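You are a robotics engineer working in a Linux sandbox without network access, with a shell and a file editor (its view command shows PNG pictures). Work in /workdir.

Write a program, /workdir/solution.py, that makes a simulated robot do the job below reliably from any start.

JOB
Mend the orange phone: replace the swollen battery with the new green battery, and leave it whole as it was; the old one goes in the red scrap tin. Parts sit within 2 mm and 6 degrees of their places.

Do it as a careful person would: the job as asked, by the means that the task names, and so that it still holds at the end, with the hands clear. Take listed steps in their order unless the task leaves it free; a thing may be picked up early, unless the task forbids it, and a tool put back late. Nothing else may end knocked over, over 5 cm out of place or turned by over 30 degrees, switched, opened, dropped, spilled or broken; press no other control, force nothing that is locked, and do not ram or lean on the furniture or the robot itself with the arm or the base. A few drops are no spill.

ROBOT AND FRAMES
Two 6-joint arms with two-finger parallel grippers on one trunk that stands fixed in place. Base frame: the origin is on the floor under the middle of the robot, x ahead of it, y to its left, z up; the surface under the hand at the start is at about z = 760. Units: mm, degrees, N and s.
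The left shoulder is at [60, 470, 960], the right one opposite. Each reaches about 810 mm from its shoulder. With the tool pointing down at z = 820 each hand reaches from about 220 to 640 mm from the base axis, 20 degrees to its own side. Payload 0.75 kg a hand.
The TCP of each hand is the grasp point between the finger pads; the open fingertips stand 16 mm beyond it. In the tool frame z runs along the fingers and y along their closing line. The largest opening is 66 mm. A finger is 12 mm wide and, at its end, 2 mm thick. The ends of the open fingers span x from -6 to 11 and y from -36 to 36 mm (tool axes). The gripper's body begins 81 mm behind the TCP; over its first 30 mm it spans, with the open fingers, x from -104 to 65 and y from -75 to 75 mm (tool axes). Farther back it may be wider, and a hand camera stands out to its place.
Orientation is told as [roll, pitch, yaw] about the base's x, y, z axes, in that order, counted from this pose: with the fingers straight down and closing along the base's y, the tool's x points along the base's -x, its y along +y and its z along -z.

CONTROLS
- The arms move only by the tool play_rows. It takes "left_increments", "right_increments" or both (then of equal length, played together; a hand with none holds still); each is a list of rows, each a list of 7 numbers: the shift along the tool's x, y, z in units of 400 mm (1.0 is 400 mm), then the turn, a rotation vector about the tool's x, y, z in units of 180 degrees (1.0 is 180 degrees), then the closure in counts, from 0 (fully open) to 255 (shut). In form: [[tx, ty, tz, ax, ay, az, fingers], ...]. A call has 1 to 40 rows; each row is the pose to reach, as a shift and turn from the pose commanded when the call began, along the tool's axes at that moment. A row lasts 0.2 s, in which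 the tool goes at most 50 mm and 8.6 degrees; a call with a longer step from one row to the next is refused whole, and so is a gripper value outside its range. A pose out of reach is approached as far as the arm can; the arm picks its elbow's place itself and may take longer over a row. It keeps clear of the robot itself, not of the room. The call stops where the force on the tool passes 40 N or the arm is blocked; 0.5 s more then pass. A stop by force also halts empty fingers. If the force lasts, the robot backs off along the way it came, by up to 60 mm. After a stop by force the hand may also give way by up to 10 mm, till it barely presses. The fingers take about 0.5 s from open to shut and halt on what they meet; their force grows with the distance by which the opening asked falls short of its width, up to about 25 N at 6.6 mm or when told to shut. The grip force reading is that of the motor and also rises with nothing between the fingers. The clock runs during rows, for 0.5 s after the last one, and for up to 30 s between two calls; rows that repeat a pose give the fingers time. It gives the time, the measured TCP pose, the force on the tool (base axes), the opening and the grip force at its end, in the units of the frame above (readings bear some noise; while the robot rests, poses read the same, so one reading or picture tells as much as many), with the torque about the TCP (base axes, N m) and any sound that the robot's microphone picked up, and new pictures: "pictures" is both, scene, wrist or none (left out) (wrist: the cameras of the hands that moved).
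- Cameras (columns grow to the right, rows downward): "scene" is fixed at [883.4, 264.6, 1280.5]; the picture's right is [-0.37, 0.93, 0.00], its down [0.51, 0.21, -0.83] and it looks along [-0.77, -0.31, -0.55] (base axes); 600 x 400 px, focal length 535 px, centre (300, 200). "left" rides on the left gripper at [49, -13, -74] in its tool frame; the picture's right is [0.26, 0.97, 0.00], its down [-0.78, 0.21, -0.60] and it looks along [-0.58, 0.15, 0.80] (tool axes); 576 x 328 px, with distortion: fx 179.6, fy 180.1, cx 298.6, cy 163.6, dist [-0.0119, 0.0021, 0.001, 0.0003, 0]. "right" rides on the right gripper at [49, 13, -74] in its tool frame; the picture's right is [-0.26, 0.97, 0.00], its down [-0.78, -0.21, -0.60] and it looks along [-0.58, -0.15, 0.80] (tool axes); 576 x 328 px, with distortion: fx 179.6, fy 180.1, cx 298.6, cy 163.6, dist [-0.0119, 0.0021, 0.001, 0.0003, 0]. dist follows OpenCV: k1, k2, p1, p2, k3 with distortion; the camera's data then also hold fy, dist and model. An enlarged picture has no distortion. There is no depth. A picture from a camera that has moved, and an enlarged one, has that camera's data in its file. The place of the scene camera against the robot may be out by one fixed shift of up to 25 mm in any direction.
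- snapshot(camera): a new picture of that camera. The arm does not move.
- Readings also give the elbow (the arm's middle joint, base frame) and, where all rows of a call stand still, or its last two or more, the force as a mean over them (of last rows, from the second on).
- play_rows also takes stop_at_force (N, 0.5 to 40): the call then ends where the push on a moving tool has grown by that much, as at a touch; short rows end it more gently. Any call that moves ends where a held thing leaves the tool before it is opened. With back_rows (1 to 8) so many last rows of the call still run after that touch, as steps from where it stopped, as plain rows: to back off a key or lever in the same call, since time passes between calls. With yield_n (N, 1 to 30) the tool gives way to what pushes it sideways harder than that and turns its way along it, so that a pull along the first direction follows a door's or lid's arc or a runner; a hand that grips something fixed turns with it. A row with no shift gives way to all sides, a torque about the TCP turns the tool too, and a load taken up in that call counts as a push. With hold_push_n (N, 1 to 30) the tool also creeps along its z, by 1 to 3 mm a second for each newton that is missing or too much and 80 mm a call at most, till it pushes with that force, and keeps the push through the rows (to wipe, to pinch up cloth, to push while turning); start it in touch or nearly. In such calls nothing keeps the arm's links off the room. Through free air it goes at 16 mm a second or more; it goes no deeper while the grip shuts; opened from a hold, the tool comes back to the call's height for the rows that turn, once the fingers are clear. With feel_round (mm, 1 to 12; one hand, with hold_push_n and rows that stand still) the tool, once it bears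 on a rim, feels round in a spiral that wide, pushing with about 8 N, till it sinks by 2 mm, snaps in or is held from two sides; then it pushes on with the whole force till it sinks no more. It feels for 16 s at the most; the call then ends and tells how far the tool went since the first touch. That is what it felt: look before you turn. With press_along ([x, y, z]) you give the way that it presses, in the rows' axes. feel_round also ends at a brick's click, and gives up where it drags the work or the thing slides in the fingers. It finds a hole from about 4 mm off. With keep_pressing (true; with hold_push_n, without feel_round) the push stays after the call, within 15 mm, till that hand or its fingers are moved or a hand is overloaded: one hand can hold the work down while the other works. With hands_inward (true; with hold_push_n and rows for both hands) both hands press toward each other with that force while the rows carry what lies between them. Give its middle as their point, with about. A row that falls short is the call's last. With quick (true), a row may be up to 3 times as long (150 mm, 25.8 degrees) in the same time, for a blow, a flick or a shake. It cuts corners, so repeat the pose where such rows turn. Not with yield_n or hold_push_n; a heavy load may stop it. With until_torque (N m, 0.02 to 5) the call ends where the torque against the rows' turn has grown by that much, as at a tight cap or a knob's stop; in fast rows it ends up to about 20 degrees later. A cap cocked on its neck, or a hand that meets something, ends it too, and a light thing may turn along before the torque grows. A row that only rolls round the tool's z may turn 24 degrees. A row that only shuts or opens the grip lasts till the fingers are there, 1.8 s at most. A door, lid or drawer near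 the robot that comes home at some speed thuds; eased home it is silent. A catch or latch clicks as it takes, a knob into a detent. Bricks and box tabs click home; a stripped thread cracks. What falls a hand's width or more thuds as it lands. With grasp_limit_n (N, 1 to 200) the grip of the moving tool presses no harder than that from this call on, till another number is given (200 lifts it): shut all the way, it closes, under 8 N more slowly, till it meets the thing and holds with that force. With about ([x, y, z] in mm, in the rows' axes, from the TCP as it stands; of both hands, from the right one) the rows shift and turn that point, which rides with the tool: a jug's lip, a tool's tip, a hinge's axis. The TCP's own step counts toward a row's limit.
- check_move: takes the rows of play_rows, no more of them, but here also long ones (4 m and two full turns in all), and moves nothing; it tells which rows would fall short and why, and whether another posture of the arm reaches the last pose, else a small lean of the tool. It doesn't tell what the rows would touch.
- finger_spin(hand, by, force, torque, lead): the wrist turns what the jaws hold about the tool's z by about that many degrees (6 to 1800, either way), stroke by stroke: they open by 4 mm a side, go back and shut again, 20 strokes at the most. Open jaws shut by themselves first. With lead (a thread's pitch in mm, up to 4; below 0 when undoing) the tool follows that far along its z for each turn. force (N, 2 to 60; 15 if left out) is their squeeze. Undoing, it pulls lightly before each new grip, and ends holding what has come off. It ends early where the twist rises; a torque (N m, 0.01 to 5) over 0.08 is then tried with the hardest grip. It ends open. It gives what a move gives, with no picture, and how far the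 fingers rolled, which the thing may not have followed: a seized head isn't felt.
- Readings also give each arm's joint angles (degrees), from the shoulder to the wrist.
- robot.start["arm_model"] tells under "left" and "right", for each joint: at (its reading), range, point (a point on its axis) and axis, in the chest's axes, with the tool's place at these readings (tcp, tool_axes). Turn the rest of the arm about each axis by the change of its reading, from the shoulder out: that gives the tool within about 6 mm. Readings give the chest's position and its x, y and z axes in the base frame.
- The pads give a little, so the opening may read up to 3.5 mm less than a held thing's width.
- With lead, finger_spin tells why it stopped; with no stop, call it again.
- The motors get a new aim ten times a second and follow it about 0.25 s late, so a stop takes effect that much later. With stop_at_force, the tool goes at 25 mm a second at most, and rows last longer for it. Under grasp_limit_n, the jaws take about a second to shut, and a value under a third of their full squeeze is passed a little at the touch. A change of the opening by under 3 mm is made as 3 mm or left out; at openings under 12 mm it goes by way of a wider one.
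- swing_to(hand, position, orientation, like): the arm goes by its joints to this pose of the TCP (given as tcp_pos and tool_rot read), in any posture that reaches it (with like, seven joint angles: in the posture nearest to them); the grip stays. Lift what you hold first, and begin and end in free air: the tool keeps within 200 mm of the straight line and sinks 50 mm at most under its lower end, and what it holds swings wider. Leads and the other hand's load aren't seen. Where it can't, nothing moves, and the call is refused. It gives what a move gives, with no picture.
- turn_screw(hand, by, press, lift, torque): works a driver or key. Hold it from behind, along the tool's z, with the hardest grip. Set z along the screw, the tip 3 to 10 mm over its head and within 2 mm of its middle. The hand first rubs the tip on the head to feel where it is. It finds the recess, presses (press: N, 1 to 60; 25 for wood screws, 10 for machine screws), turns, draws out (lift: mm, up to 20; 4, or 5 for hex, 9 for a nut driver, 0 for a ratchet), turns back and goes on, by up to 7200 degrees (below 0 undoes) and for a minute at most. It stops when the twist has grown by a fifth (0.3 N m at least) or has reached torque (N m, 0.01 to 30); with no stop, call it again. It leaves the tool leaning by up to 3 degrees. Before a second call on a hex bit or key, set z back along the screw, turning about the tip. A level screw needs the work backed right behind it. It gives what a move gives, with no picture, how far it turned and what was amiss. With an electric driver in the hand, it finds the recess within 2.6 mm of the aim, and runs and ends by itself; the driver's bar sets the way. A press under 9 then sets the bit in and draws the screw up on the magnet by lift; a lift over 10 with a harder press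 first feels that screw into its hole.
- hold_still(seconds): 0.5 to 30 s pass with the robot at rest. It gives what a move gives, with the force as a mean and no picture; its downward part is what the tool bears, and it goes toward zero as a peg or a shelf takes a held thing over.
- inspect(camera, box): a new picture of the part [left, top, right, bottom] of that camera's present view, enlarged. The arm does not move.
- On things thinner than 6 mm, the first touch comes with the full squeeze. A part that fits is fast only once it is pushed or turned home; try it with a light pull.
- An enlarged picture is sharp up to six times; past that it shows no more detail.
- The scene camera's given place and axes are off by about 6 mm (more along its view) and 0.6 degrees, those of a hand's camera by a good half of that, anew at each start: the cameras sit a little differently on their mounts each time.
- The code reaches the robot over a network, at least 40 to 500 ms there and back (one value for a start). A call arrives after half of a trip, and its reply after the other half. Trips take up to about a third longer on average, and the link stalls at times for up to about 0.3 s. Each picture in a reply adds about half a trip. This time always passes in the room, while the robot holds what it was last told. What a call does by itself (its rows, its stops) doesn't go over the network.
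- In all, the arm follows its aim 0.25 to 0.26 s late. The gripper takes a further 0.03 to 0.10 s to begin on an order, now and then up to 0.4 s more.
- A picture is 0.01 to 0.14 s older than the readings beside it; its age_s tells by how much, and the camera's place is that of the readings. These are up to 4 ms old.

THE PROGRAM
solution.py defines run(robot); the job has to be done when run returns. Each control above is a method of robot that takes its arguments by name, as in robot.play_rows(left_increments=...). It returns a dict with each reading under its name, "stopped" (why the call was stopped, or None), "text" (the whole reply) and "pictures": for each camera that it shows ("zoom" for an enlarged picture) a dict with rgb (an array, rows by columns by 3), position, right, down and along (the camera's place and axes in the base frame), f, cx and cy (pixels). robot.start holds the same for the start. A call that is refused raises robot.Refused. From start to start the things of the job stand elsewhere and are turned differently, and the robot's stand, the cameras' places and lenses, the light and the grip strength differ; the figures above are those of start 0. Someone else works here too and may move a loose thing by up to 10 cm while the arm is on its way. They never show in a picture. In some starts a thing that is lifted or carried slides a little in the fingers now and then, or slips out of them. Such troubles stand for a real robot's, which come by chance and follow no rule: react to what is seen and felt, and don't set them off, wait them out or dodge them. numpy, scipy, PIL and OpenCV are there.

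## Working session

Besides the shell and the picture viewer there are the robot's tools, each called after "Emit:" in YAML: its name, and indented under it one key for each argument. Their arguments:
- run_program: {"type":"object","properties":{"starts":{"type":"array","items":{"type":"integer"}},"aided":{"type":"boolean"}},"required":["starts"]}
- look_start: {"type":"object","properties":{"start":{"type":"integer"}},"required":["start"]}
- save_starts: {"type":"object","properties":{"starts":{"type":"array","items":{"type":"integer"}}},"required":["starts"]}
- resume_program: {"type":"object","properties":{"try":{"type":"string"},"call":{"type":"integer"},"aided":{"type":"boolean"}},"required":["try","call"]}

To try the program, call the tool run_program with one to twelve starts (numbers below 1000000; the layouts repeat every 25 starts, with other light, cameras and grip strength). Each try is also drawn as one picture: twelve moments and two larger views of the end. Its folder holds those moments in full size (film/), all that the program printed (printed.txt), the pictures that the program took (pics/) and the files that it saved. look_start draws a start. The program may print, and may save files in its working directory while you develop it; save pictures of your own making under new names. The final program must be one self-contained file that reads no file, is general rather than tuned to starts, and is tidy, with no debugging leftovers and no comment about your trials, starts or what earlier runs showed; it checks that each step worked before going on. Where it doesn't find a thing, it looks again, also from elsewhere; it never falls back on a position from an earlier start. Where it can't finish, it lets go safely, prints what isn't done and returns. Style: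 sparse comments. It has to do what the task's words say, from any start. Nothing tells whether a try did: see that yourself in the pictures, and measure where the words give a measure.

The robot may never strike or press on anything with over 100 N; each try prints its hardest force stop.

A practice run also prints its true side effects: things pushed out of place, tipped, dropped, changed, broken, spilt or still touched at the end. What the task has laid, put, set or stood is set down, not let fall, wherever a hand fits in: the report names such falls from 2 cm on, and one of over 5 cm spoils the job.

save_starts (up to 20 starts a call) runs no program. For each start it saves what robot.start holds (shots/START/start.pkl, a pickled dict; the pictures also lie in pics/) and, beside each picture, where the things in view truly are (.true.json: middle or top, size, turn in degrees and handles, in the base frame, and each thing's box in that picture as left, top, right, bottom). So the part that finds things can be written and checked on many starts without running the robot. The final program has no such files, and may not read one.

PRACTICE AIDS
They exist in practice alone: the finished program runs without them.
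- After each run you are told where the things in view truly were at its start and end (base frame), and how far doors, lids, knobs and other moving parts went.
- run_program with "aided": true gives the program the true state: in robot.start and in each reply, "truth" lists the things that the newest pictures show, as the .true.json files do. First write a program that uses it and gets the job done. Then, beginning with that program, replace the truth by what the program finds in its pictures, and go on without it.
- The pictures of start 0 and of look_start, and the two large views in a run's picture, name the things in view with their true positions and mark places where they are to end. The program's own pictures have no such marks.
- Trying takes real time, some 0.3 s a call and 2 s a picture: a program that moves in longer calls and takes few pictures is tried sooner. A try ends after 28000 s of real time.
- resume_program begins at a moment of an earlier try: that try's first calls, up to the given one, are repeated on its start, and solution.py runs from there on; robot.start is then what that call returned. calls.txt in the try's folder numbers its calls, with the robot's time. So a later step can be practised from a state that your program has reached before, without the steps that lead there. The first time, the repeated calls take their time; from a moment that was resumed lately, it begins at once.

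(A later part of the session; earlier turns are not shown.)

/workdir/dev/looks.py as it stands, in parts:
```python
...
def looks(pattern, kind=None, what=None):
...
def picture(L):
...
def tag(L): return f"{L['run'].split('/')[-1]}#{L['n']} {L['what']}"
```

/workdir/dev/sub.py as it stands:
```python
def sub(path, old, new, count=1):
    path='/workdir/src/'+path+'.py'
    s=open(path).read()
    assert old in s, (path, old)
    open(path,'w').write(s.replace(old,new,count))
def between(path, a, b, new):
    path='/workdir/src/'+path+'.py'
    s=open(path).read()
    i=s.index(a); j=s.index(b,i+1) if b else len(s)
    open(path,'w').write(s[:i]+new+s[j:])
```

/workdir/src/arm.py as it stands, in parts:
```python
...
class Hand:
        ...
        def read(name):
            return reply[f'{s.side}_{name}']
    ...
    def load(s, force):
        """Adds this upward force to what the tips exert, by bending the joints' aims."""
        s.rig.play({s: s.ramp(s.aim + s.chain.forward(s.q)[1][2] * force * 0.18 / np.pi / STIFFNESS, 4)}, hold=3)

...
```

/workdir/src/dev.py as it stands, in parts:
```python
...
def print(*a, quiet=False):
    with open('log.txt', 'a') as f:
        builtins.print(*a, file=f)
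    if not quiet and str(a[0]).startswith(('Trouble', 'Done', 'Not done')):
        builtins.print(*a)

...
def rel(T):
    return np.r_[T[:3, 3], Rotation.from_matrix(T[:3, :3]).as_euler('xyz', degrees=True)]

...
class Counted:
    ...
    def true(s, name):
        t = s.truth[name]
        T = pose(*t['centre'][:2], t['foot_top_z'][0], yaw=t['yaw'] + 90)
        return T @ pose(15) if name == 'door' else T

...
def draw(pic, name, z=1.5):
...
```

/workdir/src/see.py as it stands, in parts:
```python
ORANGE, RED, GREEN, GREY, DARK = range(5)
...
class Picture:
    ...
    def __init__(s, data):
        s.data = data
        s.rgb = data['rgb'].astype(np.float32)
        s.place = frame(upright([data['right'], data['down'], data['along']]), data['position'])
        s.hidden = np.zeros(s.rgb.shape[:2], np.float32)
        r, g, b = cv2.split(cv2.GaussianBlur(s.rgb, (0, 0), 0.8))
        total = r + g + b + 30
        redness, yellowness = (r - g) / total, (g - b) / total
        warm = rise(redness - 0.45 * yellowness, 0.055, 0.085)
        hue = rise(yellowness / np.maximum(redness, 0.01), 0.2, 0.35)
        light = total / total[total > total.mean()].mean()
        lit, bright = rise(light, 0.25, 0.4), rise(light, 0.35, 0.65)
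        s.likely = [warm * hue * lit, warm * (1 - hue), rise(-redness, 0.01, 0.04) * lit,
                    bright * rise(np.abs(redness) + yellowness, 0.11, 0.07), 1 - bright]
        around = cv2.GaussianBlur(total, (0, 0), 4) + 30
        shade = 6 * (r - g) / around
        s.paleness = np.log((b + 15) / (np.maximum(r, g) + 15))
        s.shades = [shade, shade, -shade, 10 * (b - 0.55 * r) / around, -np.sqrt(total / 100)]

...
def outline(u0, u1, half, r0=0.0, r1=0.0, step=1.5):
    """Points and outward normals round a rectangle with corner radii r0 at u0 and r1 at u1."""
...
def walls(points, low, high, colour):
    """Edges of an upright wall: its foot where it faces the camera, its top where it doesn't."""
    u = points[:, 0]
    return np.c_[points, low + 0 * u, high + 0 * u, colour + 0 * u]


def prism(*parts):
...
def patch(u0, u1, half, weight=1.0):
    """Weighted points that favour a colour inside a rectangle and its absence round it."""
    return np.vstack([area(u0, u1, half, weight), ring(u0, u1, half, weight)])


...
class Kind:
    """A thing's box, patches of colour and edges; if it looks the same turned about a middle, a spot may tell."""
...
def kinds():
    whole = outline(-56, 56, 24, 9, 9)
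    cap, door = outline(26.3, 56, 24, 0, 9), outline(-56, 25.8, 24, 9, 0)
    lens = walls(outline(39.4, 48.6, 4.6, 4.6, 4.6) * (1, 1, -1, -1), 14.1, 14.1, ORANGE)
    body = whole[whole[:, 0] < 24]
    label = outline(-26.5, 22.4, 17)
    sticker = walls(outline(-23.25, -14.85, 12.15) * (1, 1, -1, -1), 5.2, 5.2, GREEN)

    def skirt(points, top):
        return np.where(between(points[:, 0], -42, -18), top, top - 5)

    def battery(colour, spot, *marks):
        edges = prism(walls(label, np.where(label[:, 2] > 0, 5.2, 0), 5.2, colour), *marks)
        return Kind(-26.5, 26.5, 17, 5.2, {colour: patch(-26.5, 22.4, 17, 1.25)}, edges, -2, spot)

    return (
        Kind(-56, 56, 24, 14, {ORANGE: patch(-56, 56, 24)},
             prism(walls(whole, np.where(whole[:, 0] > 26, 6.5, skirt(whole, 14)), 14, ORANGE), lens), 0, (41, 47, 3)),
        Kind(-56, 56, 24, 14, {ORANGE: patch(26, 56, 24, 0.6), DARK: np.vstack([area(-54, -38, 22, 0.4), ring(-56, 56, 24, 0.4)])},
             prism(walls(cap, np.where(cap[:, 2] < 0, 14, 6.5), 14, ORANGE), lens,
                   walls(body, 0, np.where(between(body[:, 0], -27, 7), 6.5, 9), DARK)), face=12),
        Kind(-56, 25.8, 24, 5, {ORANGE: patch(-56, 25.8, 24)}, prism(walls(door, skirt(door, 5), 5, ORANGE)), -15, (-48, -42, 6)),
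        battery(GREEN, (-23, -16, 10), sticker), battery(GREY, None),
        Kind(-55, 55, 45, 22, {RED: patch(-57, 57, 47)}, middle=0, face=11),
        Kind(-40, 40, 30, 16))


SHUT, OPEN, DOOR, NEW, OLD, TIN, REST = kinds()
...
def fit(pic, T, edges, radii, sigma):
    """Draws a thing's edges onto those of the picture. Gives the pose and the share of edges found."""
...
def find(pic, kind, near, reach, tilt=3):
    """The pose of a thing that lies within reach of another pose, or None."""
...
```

View /workdir/runs/042_start10/film.png

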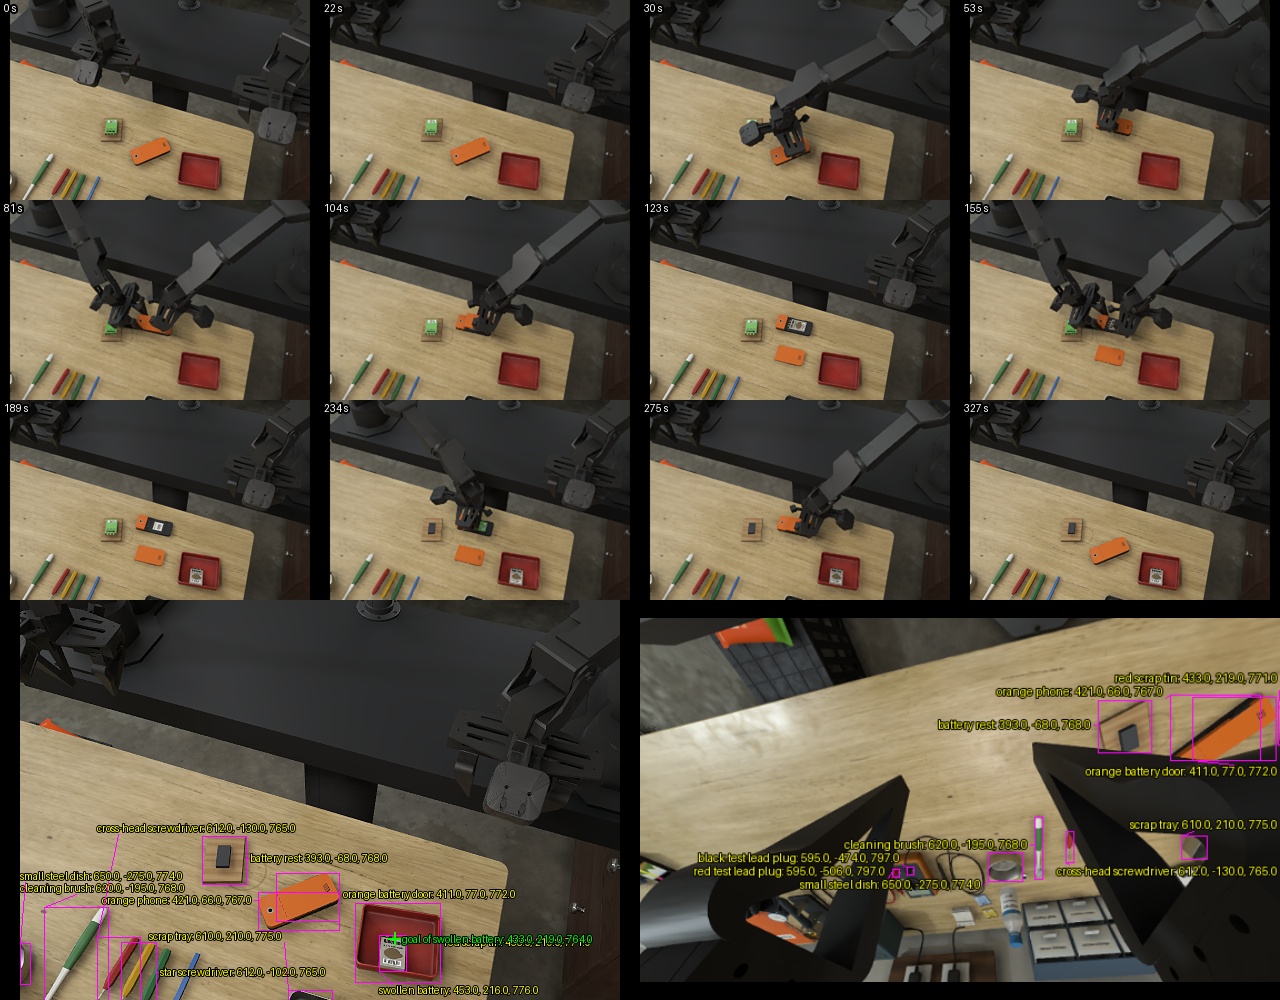

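```bash
cd /workdir && cat dev/mj.py dev/looks.py; ls runs/042_start15 | grep -E "fit(264|295|347|381|171|172)" ; python3 dev/mj.py 042_start15 2 fit264_phone fit295_phone fit347_phone fit381_phone; cp pics/m.png pics/m15.png; python3 dev/mj.py 042_start10 2 fit133_tin fit136 fit144 fit145; grep -h misfit runs/04[12]_*/log.txt runs/037*/log.txt | head -70
```

```text
import sys,cv2,numpy as np,glob,os
# usage: mj.py run cols globs...  (files in the run folder or its pics/)
run=sorted(glob.glob('/workdir/runs/'+sys.argv[1]+'*'))[-1]; cols=int(sys.argv[2])
fs=[]
for g in sys.argv[3:]:
    fs+=sorted(f for f in glob.glob(f'{run}/{g}*')+glob.glob(f'{run}/pics/{g}*')+glob.glob(f'{run}/film/{g}*') if f.endswith(('.png','.jpg')))
W=1500//cols; H=int(W*328/576)
rows=(len(fs)+cols-1)//cols
m=np.zeros((rows*H,cols*W,3),np.uint8)
for k,f in enumerate(fs):
    i=cv2.imread(f); z=min(W/i.shape[1],H/i.shape[0]); i=cv2.resize(i,(int(i.shape[1]*z),int(i.shape[0]*z)),interpolation=cv2.INTER_AREA)
    y,x=k//cols*H,k%cols*W
    m[y:y+i.shape[0],x:x+i.shape[1]]=i
    cv2.putText(m,os.path.basename(f)[:-4],(x+4,y+14),0,0.5,(0,255,255),1)
cv2.imwrite('/workdir/pics/m.png',m); print(m.shape)
exec(open('/workdir/dev/lib.py').read())
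def looks(pattern, kind=None, what=None):
    out = []
    for run in sorted(sum((glob.glob(f'/workdir/runs/{p}*') for p in pattern.split()), [])):
        if not os.path.exists(run + '/looks.pkl'): continue
        f = open(run + '/looks.pkl', 'rb')
        while True:
            try: L = pickle.load(f)
            except EOFError: break
            if (kind is None or L['kind'] in kind.split()) and (what is None or L['what'] in what.split()):
                L['run'] = run; out.append(L)
    return out
def picture(L):
    calls = [int(l.split()[0]) for l in open(L['run'] + '/calls.txt') if l.split()[-1] in ('inspect', 'snapshot')]
    fs = [f for f in sorted(glob.glob(f"{L['run']}/pics/*.png"), key=lambda f: int(f.split('/')[-1].split('_')[0])) if '/000_' not in f]
    if L['n'] not in calls or len(fs) != len(calls): return None
    fs = fs[calls.index(L['n']):]
    d = loadpic(fs[0][:-4])
    d = {**d.get('camera', {}), **d}
    pic = Picture(d); pic.place = L["place"]
    pic.hidden = cv2.imdecode(L['hidden'], 0).astype(np.float32)
    return pic
def tag(L): return f"{L['run'].split('/')[-1]}#{L['n']} {L['what']}"
fit171_new_zoom.jpg
fit264_door_held.jpg
fit264_phone_wide.jpg
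fit295_door_held.jpg
fit295_phone_wide.jpg
fit347_door_held.jpg
fit347_phone_wide.jpg
fit381_door_held.jpg
fit381_phone_wide.jpg
(854, 1500, 3)
(854, 1500, 3)
   misfit [ 0.2 0.1 1.1 0.2 1.1 -0.2]
   misfit [ 0.2 -0.5 1.5 0. -0.3 0.1]
   misfit [0.2 0.3 1.3 0.5 0.8 0. ]
   misfit [ 0.8 0.3 1.1 0.6 0.4 -0.3]
   misfit [ 0.4 0.3 1.3 0.4 -0. 0.2]
   misfit [ 0.4 0.1 1.5 -0.2 0.3 0. ]
   misfit [ 0.4 0. -0.4 0.1 0.3 -0.2]
   misfit [ 0.4 -0. -0.4 0.1 0.8 -0.2]
   misfit [ 0. 1.7 0.9 0.2 0.3 -0.3]
   misfit [ 0.5 -0.7 1.7 -0.1 0.3 -0.6]
   misfit [ 1.3 0.1 1. 0.2 0.3 -0.4]
   misfit [ 0.1 0. 1.6 -0.1 0.3 0.9]
   misfit [ 0.4 -0.1 0.9 0.1 0.5 0.6]
   misfit [-0.6 0.3 1.5 0.3 -0.2 0.5]
   misfit [ 5.4 2.2 1.6 0.2 -0.4 -0.2]
   misfit [ 0.7 0.3 0.5 -0. 0.1 0. ]
   misfit [ 0.3 0.4 0.8 -0.3 0.7 0. ]
   misfit [ 0.6 0.1 0.5 0.2 -0.2 0.4]
   misfit [-0. 0.6 1.5 0.3 0.2 0.7]
   misfit [0.1 0.2 0.8 0.2 0.5 0.5]
   misfit [ 0.3 -0.3 1.4 0.2 0.2 -0.3]
   misfit [0.2 0.3 1.5 0.5 0.5 0.1]
   misfit [ 0.2 0.5 3. 0.3 -0.1 0.4]
   misfit [-0.2 0.3 2.3 -0.2 0. 0.5]
   misfit [-0.1 -0.1 0.4 0.3 0.2 -0.1]
   misfit [0.5 0.6 2.5 0.5 0.1 0.1]
   misfit [0.6 0.4 2.2 0.6 0.2 0.3]
   misfit [1.1 0.1 0.1 1.6 3.1 0.8]
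   misfit [0.4 0.6 1.4 1.1 0.4 0.5]
   misfit [-0.3 0.2 0.7 0.6 0.2 0.3]
   misfit [ 0. 6.4 0.6 -0.1 -0.4 -0.1]
   misfit [ 1.1 0.4 1.5 0.3 -0.2 0.2]
   misfit [ 0.4 -0.5 3.8 -0.1 -0.2 -0.1]
   misfit [ 0. -0.3 2.8 -0. -0.3 -0.4]
   misfit [ 0.4 -0.1 2.3 0.3 -0.2 -0.4]
   misfit [ 0.8 0.7 1.2 0.3 -0.6 0.1]
   misfit [ 0.2 0.4 2.3 0.2 0.5 -0. ]
   misfit [ 0.3 0.5 2.1 -0.2 -0.1 0.2]
   misfit [-6. 9.8 23.9 1.5 -1. -1.8]
   misfit [-6.1 10. 23.8 1.2 -1.1 -1.8]
   misfit [-6.2 10.1 23.6 1. -1.3 -1.9]
   misfit [-6.3 10.2 23.6 0.7 -1.5 -1.8]
   misfit [-6.4 10.3 23.4 0.4 -1.8 -1.9]
   misfit [-3.8 12. 24.7 0.7 -2.2 -2.1]
   misfit [ 0.2 0.1 1.8 -0.3 -0.2 -0.3]
   misfit [ 0.4 0.6 3. 0.4 0.3 -0.7]
   misfit [ 1.1 0.2 3.4 0.6 1.5 -0.1]
   misfit [-0.4 0.3 2.5 -0.2 -0.5 0.8]
   misfit [ 0.7 0.5 1.5 0.1 0.3 -0. ]
   misfit [-0.5 -0.3 1.4 -0.3 -0.4 0.3]
```

View /workdir/pics/m15.png

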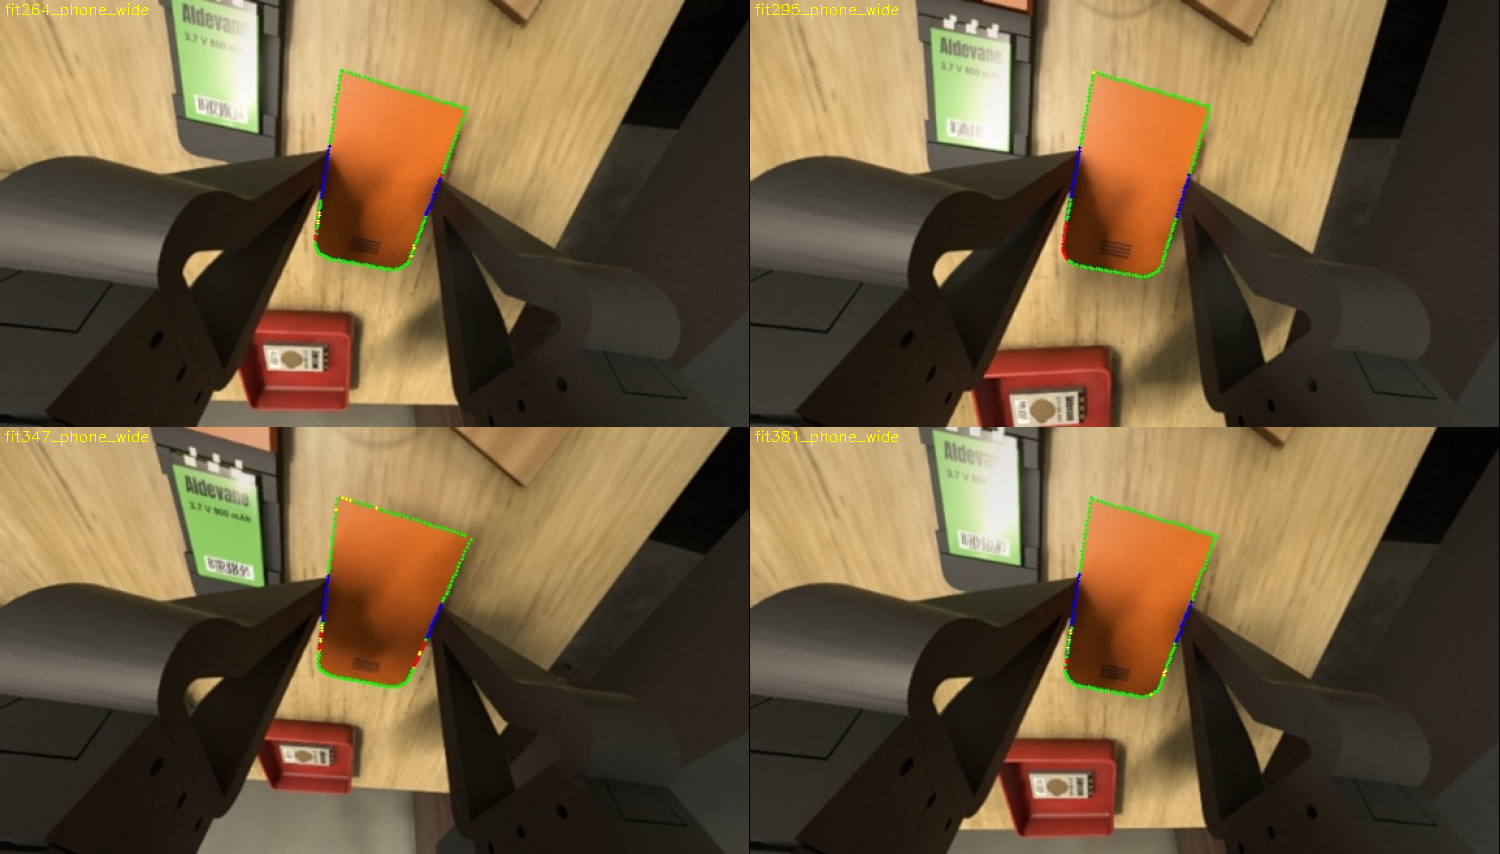

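View /workdir/pics/m.png

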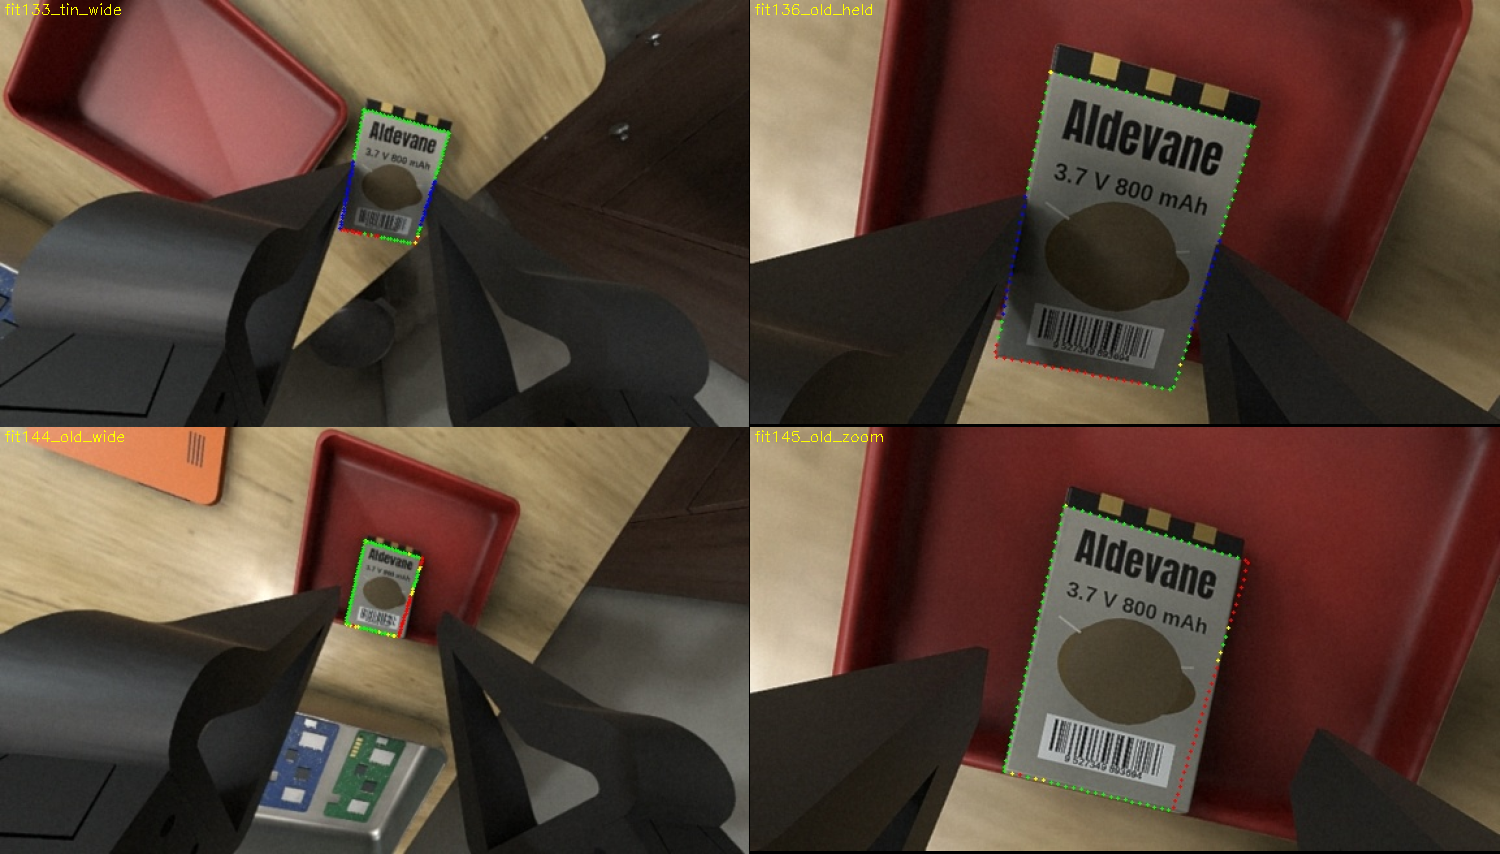

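```bash
cd /workdir; rm -rf src_v042; cp -r src src_v042; cat dev/lib.py; python3 - <<'EOF'
import json,glob
t=json.load(open(sorted(glob.glob('/workdir/shots/10/pics/*scene.true.json')+glob.glob('/workdir/shots/10/*scene.true.json'))[0]))
t=t if isinstance(t,list) else t.get('things',t)
for x in t:
    if 'tin' in x['name'] or 'rest' in x['name']: print(x)
EOF
cat > /tmp/t1.py <<'EOF'
import os; os.environ['SRC']='geo see'
exec(open('/workdir/dev/looks.py').read())
Ls=looks('036 037 041 042','TIN','wide')
print(len(Ls))
ims=[]
for L in Ls:
    p=picture(L)
    if p is None: continue
    ims.append(cv2.putText(p.rgb[...,::-1].astype(np.uint8).copy(),tag(L),(4,14),0,0.5,(0,255,255),1))
while len(ims)%4: ims.append(ims[0]*0)
m=np.vstack([np.hstack(ims[i:i+4]) for i in range(0,len(ims),4)])
cv2.imwrite('/workdir/pics/m.png',cv2.resize(m,None,fx=0.7,fy=0.7,interpolation=cv2.INTER_AREA))
EOF
python3 /tmp/t1.py
```

```text
import pickle, json, glob, sys, os
G = {'__name__': 'lib'}
for f in os.environ.get('SRC', 'geo see').split():
    exec(compile(open(f'/workdir/src/{f}.py').read(), f'/workdir/src/{f}.py', 'exec'), globals())
np.set_printoptions(suppress=True, precision=1, linewidth=200)
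NAMES = {'orange phone': 'phone', 'orange battery door': 'door', 'swollen battery': 'old', 'new green battery': 'new', 'red scrap tin': 'tin', 'battery rest': 'rest'}
def start(s):
    return pickle.load(open(f'/workdir/shots/{s}/start.pkl', 'rb'))
def truths(s):
    T = json.load(open(f'/workdir/shots/{s}/pics/000_scene.true.json'))
    T = T if isinstance(T, list) else T.get('truth', T.get('things'))
    return {NAMES[t['name']]: pose(*t['centre'][:2], t['foot_top_z'][0], yaw=t['yaw'] + 90) for t in T if t['name'] in NAMES and 'centre' in t}
def sheet(ims, cols, name='m'):
    H = max(i.shape[0] for i in ims); W = max(i.shape[1] for i in ims)
    m = np.zeros((-(-len(ims) // cols) * H, cols * W, 3), np.uint8)
    for k, i in enumerate(ims):
        m[k // cols * H:, k % cols * W:][:i.shape[0], :i.shape[1]] = i if i.ndim == 3 else i[..., None]
    cv2.imwrite(f'/workdir/pics/{name}.png', m[..., ::-1])
def loadpic(path):
    p = json.load(open(path + '.json')); p['rgb'] = cv2.imread(path + '.png')[..., ::-1].copy()
    return p
{'name': 'red scrap tin', 'top': [433.0, 219.0, 764.0], 'size': [100.0, 80.0], 'yaw': -81.0}
{'name': 'battery rest', 'centre': [393.0, -68.0, 768.0], 'size': [60.0, 80.0, 16.0], 'yaw': -70.0, 'tilt': 0, 'foot_top_z': [760.0, 776.0], 'box': [182, 236, 226, 284]}
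{'name': 'red scrap tin', 'centre': [433.0, 219.0, 771.0], 'size': [110.0, 90.0, 22.0], 'yaw': -81.0, 'tilt': 0, 'foot_top_z': [760.0, 782.0], 'box': [335, 303, 421, 382]}
24
```

View /workdir/pics/m.png

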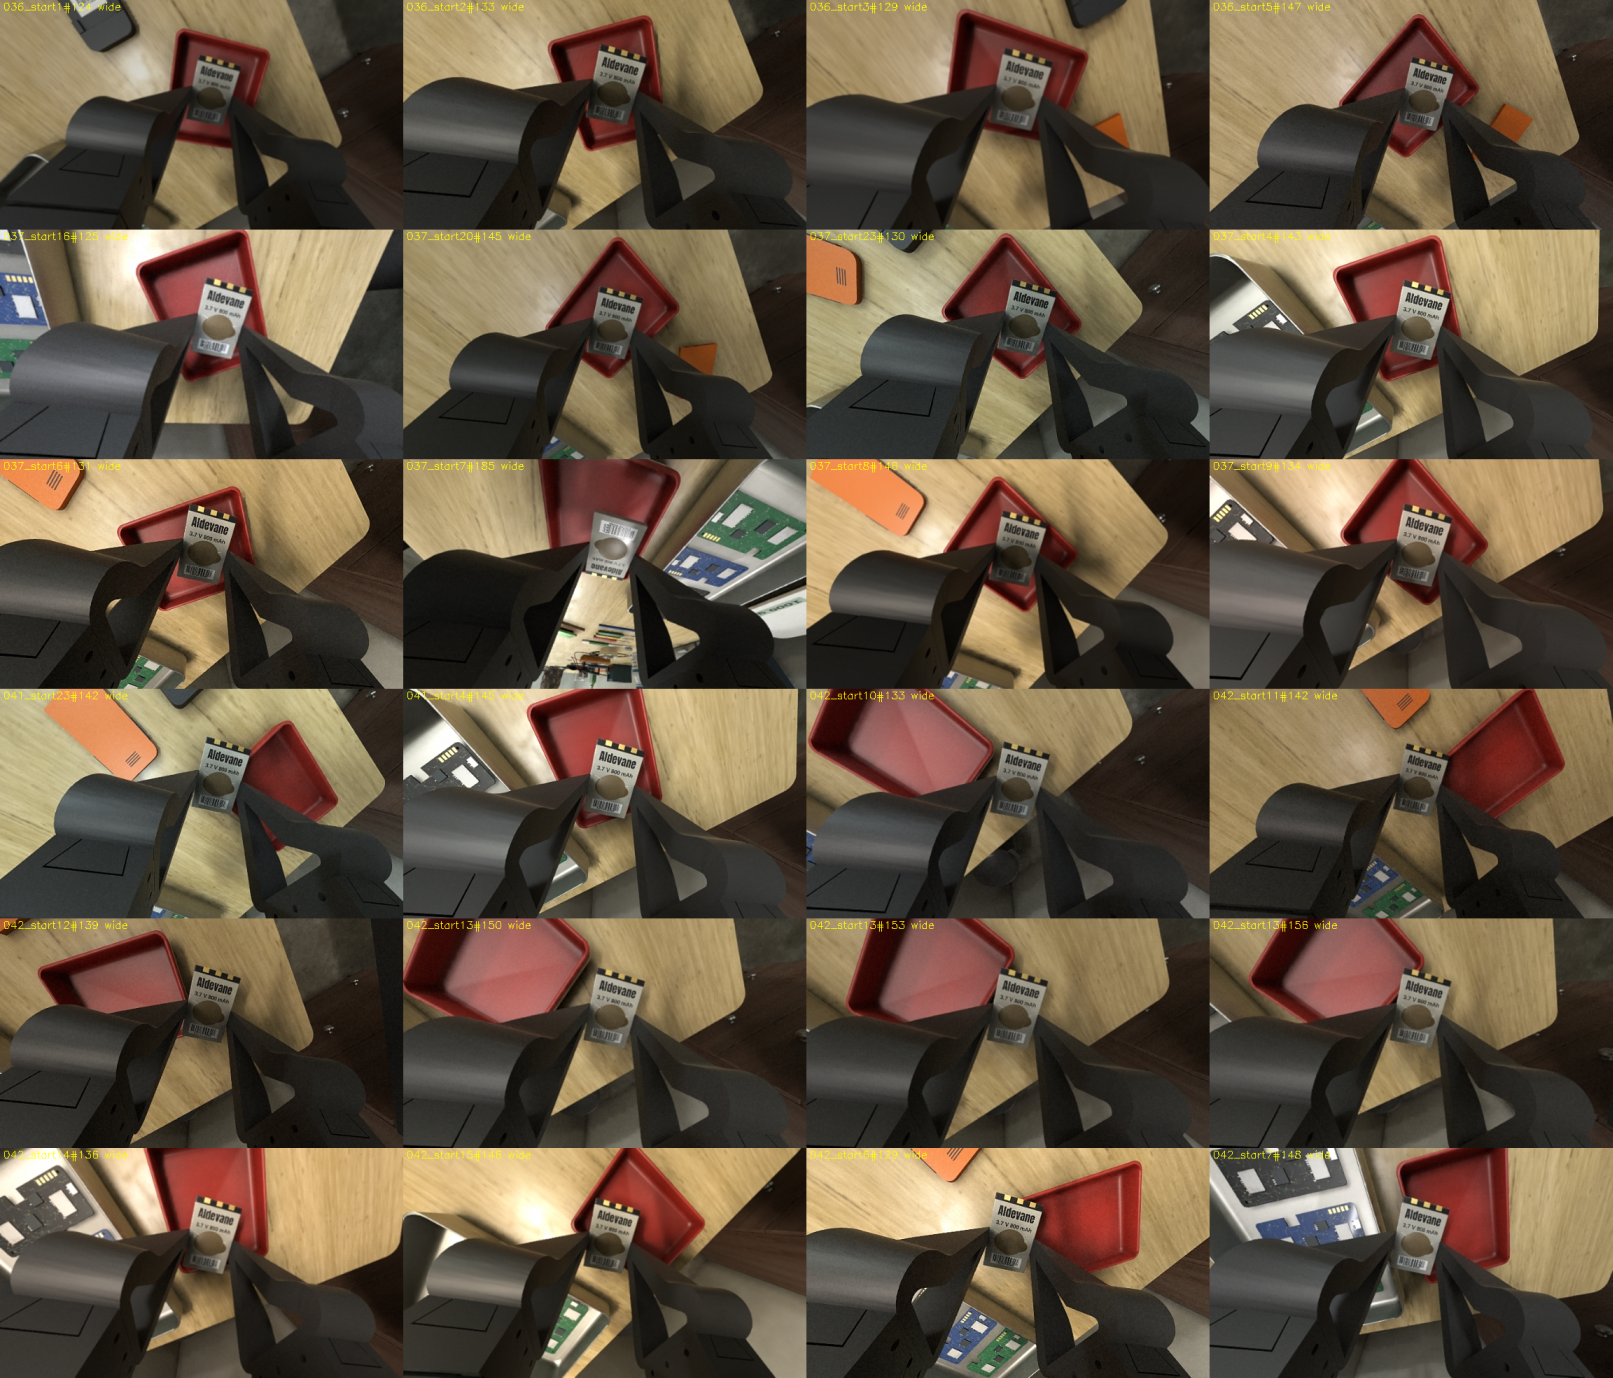

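```bash
cd /workdir && cat > /tmp/e2.py <<'EOF'
exec(open('/workdir/dev/sub.py').read())
sub('see', "        s.shades = [shade, shade, -shade,", "        s.shades = [shade, shade - 3 * (g - b) / around, -shade,")
sub('see', "        Kind(-55, 55, 45, 22, {RED: patch(-57, 57, 47)}, middle=0, face=11),", "        Kind(-55, 55, 45, 22, {RED: patch(-55, 55, 45)}, prism(walls(outline(-55, 55, 45, 7, 7, 2), 10, 22, RED)), 0, face=18),")
EOF
python3 /tmp/e2.py
cat > /tmp/t2.py <<'EOF'
import os; os.environ['SRC']='geo see dev'
exec(open('/workdir/dev/looks.py').read())
from builtins import print
Ls=[(L,picture(L)) for L in looks('036 037 041 042','TIN','wide')]
Ts=[]
ims=[]
for L,p in Ls:
    T=find(p,TIN,L['expected'],130,2)
    t=L['truth'].get('tin')
    print(tag(L), None if T is None else rel(T), 'old', rel(L['T'])[[0,1,5]], 'true', t and (t['centre'][:2], t['yaw']), p.found)
    Ts.append(T)
    draw(p,'/tmp/o',1); ims.append(cv2.imread('/tmp/o.jpg'))
m=np.vstack([np.hstack(ims[i:i+4]) for i in range(0,len(ims),4)])
cv2.imwrite('/workdir/pics/m.png',cv2.resize(m,None,fx=0.75,fy=0.75,interpolation=cv2.INTER_AREA))
for name,var in [('r',(4,5,6,7,8,10)),('low',(0,5,10,15,22)),('w',(43,44,45,46,47))]:
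  for v in var:
    k=dict(r=7,low=10,w=45); k[name]=v
    E=prism(walls(outline(-k['w']-10, k['w']+10, k['w'], k['r'], k['r'], 2), k['low'], 22, RED))
    sh=[];res=[];z=[]
    for (L,p),T in zip(Ls,Ts):
        if T is None: continue
        A,s=fit(p,T,E,(4,3,2),(50,50,50,2,2,20)); sh.append(s); l=p.last; res.append(np.minimum(np.abs(l['res'][l['shown']]),1.5).mean()); z.append(A[2,3]-760)
    print(name,v,np.round(np.mean(sh),3),np.round(np.mean(res),3),np.round(np.mean(z),1),np.round(np.std(z),1))
EOF
python3 /tmp/t2.py
```

```text
036_start1#124 wide [413.7 177.4 757.9   0.8  -0.8  42. ] old [414. 178.  40.] true ([416.0, 177.0], 42.0) [[0.5, 1.0]]
036_start2#133 wide [388.8 321.  757.6  -0.5  -0.8  63.8] old [390. 322.  65.] true ([391.0, 320.0], -116.0) [[0.5, 1.0]]
036_start3#129 wide [449.8 126.3 757.7   0.4  -0.5 -46.1] old [450. 128. -45.] true ([451.0, 126.0], -44.0) [[0.49, 1.0]]
036_start5#147 wide [409.1 125.6 755.5   0.2  -1.1   8.8] old [410. 126.  10.] true ([409.0, 131.0], 7.0) [[0.52, 1.0]]
037_start16#125 wide [519.  203.3 759.4   0.2  -0.1 -62.7] old [518. 204. -60.] true ([519.0, 204.0], 116.0) [[0.51, 1.0]]
037_start20#145 wide [394.5 123.7 758.3  -0.5  -0.6  11.7] old [394. 124.  10.] true ([395.0, 124.0], -169.0) [[0.57, 1.0]]
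037_start23#130 wide [456.2 225.1 758.3  -0.6   0.4  84.9] old [456. 226.  85.] true ([456.0, 226.0], -96.0) [[0.52, 0.98]]
037_start4#143 wide [466.3 200.8 755.7  -0.9   0.2  82.1] old [468. 202.  80.] true ([464.0, 205.0], -100.0) [[0.5, 0.97]]
037_start6#131 wide [417.1 207.1 756.7  -0.2  -0.3 -27.7] old [416. 208. -25.] true ([417.0, 211.0], 151.0) [[0.44, 0.98]]
037_start7#185 wide [467.3 221.5 755.6  -0.    1.3 -86.1] old [468. 216. -85.] true ([469.0, 219.0], -84.0) [[0.43, 1.0]]
037_start8#146 wide [385.  186.  751.4  -1.4  -1.1  89.6] old [386. 186.  90.] true ([385.0, 192.0], -94.0) [[0.46, 1.0]]
037_start9#134 wide [401.9 296.7 756.    1.3   0.1 -73.1] old [402. 298. -75.] true ([400.0, 299.0], -75.0) [[0.51, 1.0]]
041_start23#142 wide [455.4 225.8 758.7  -0.1   0.2  83.9] old [452. 232.  85.] true ([456.0, 226.0], -96.0) [[0.5, 1.0]]
041_start4#145 wide [467.  200.3 755.5  -0.8   0.1  82.3] old [466. 200.  85.] true ([464.0, 205.0], -100.0) [[0.51, 0.98]]
042_start10#133 wide [445.1 216.3 757.9   0.7  -0.8 -75.1] old [450. 212. -75.] true ([433.0, 219.0], -81.0) [[0.65, 0.88], [0.53, 0.69]]
042_start11#142 wide [386.3 183.4 757.6   1.2  -0.1   0.2] old [380. 188.   0.] true ([387.0, 179.0], -176.0) [[0.78, 1.0], [0.64, 0.58], [0.64, 0.57]]
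042_start12#139 wide [413.  190.2 757.8   0.2   0.1 -14.5] old [416. 188. -15.] true ([410.0, 190.0], 164.0) [[0.5, 0.85]]
042_start13#150 wide [465.2 196.3 759.8  -0.4  -1.7  25.3] old [468. 196. -45.] true ([452.0, 196.0], 21.0) [[0.55, 0.78], [0.52, 0.79]]
042_start13#153 wide [459.2 194.9 761.7  -0.1  -0.1  23.7] old [464. 190.  25.] true ([452.0, 196.0], 21.0) [[0.56, 0.77]]
042_start13#156 wide [460.1 196.7 763.2   0.1  -1.3  25. ] old [468. 190.  30.] true ([452.0, 196.0], 21.0) [[0.59, 0.93]]
042_start14#136 wide [459.2 213.7 759.9  -0.    1.2  75.9] old [458. 216.  80.] true ([461.0, 210.0], -101.0) [[0.49, 0.87]]
042_start15#146 wide [389.  305.6 754.8   1.1  -0.7 -84.3] old [388. 306. -85.] true ([388.0, 311.0], -89.0) [[0.55, 1.0]]
042_start6#129 wide [415.  207.4 756.9  -0.5  -0.6 -28.1] old [410. 212. -30.] true ([417.0, 211.0], 151.0) [[0.7, 0.98], [0.62, 0.71], [0.59, 0.73]]
042_start7#148 wide [467.2 220.2 759.5   0.2  -1.1 -84.9] old [462. 220. -85.] true ([469.0, 219.0], -84.0) [[0.62, 0.96]]
r 4 0.899 0.345 -2.4 2.3
r 5 0.907 0.336 -2.4 2.3
r 6 0.94 0.311 -2.4 2.3
r 7 0.95 0.278 -2.4 2.4
r 8 0.95 0.266 -2.3 2.5
r 10 0.913 0.33 -2.3 2.5
low 0 0.941 0.289 -2.6 2.4
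low 5 0.945 0.288 -2.5 2.3
low 10 0.95 0.278 -2.4 2.4
low 15 0.945 0.291 -2.2 2.5
low 22 0.938 0.306 -2.2 2.5
w 43 0.915 0.31 2.1 2.3
w 44 0.954 0.277 0.1 2.3
w 45 0.95 0.278 -2.4 2.4
w 46 0.952 0.302 -4.8 2.5
w 47 0.868 0.382 -6.7 3.8
```

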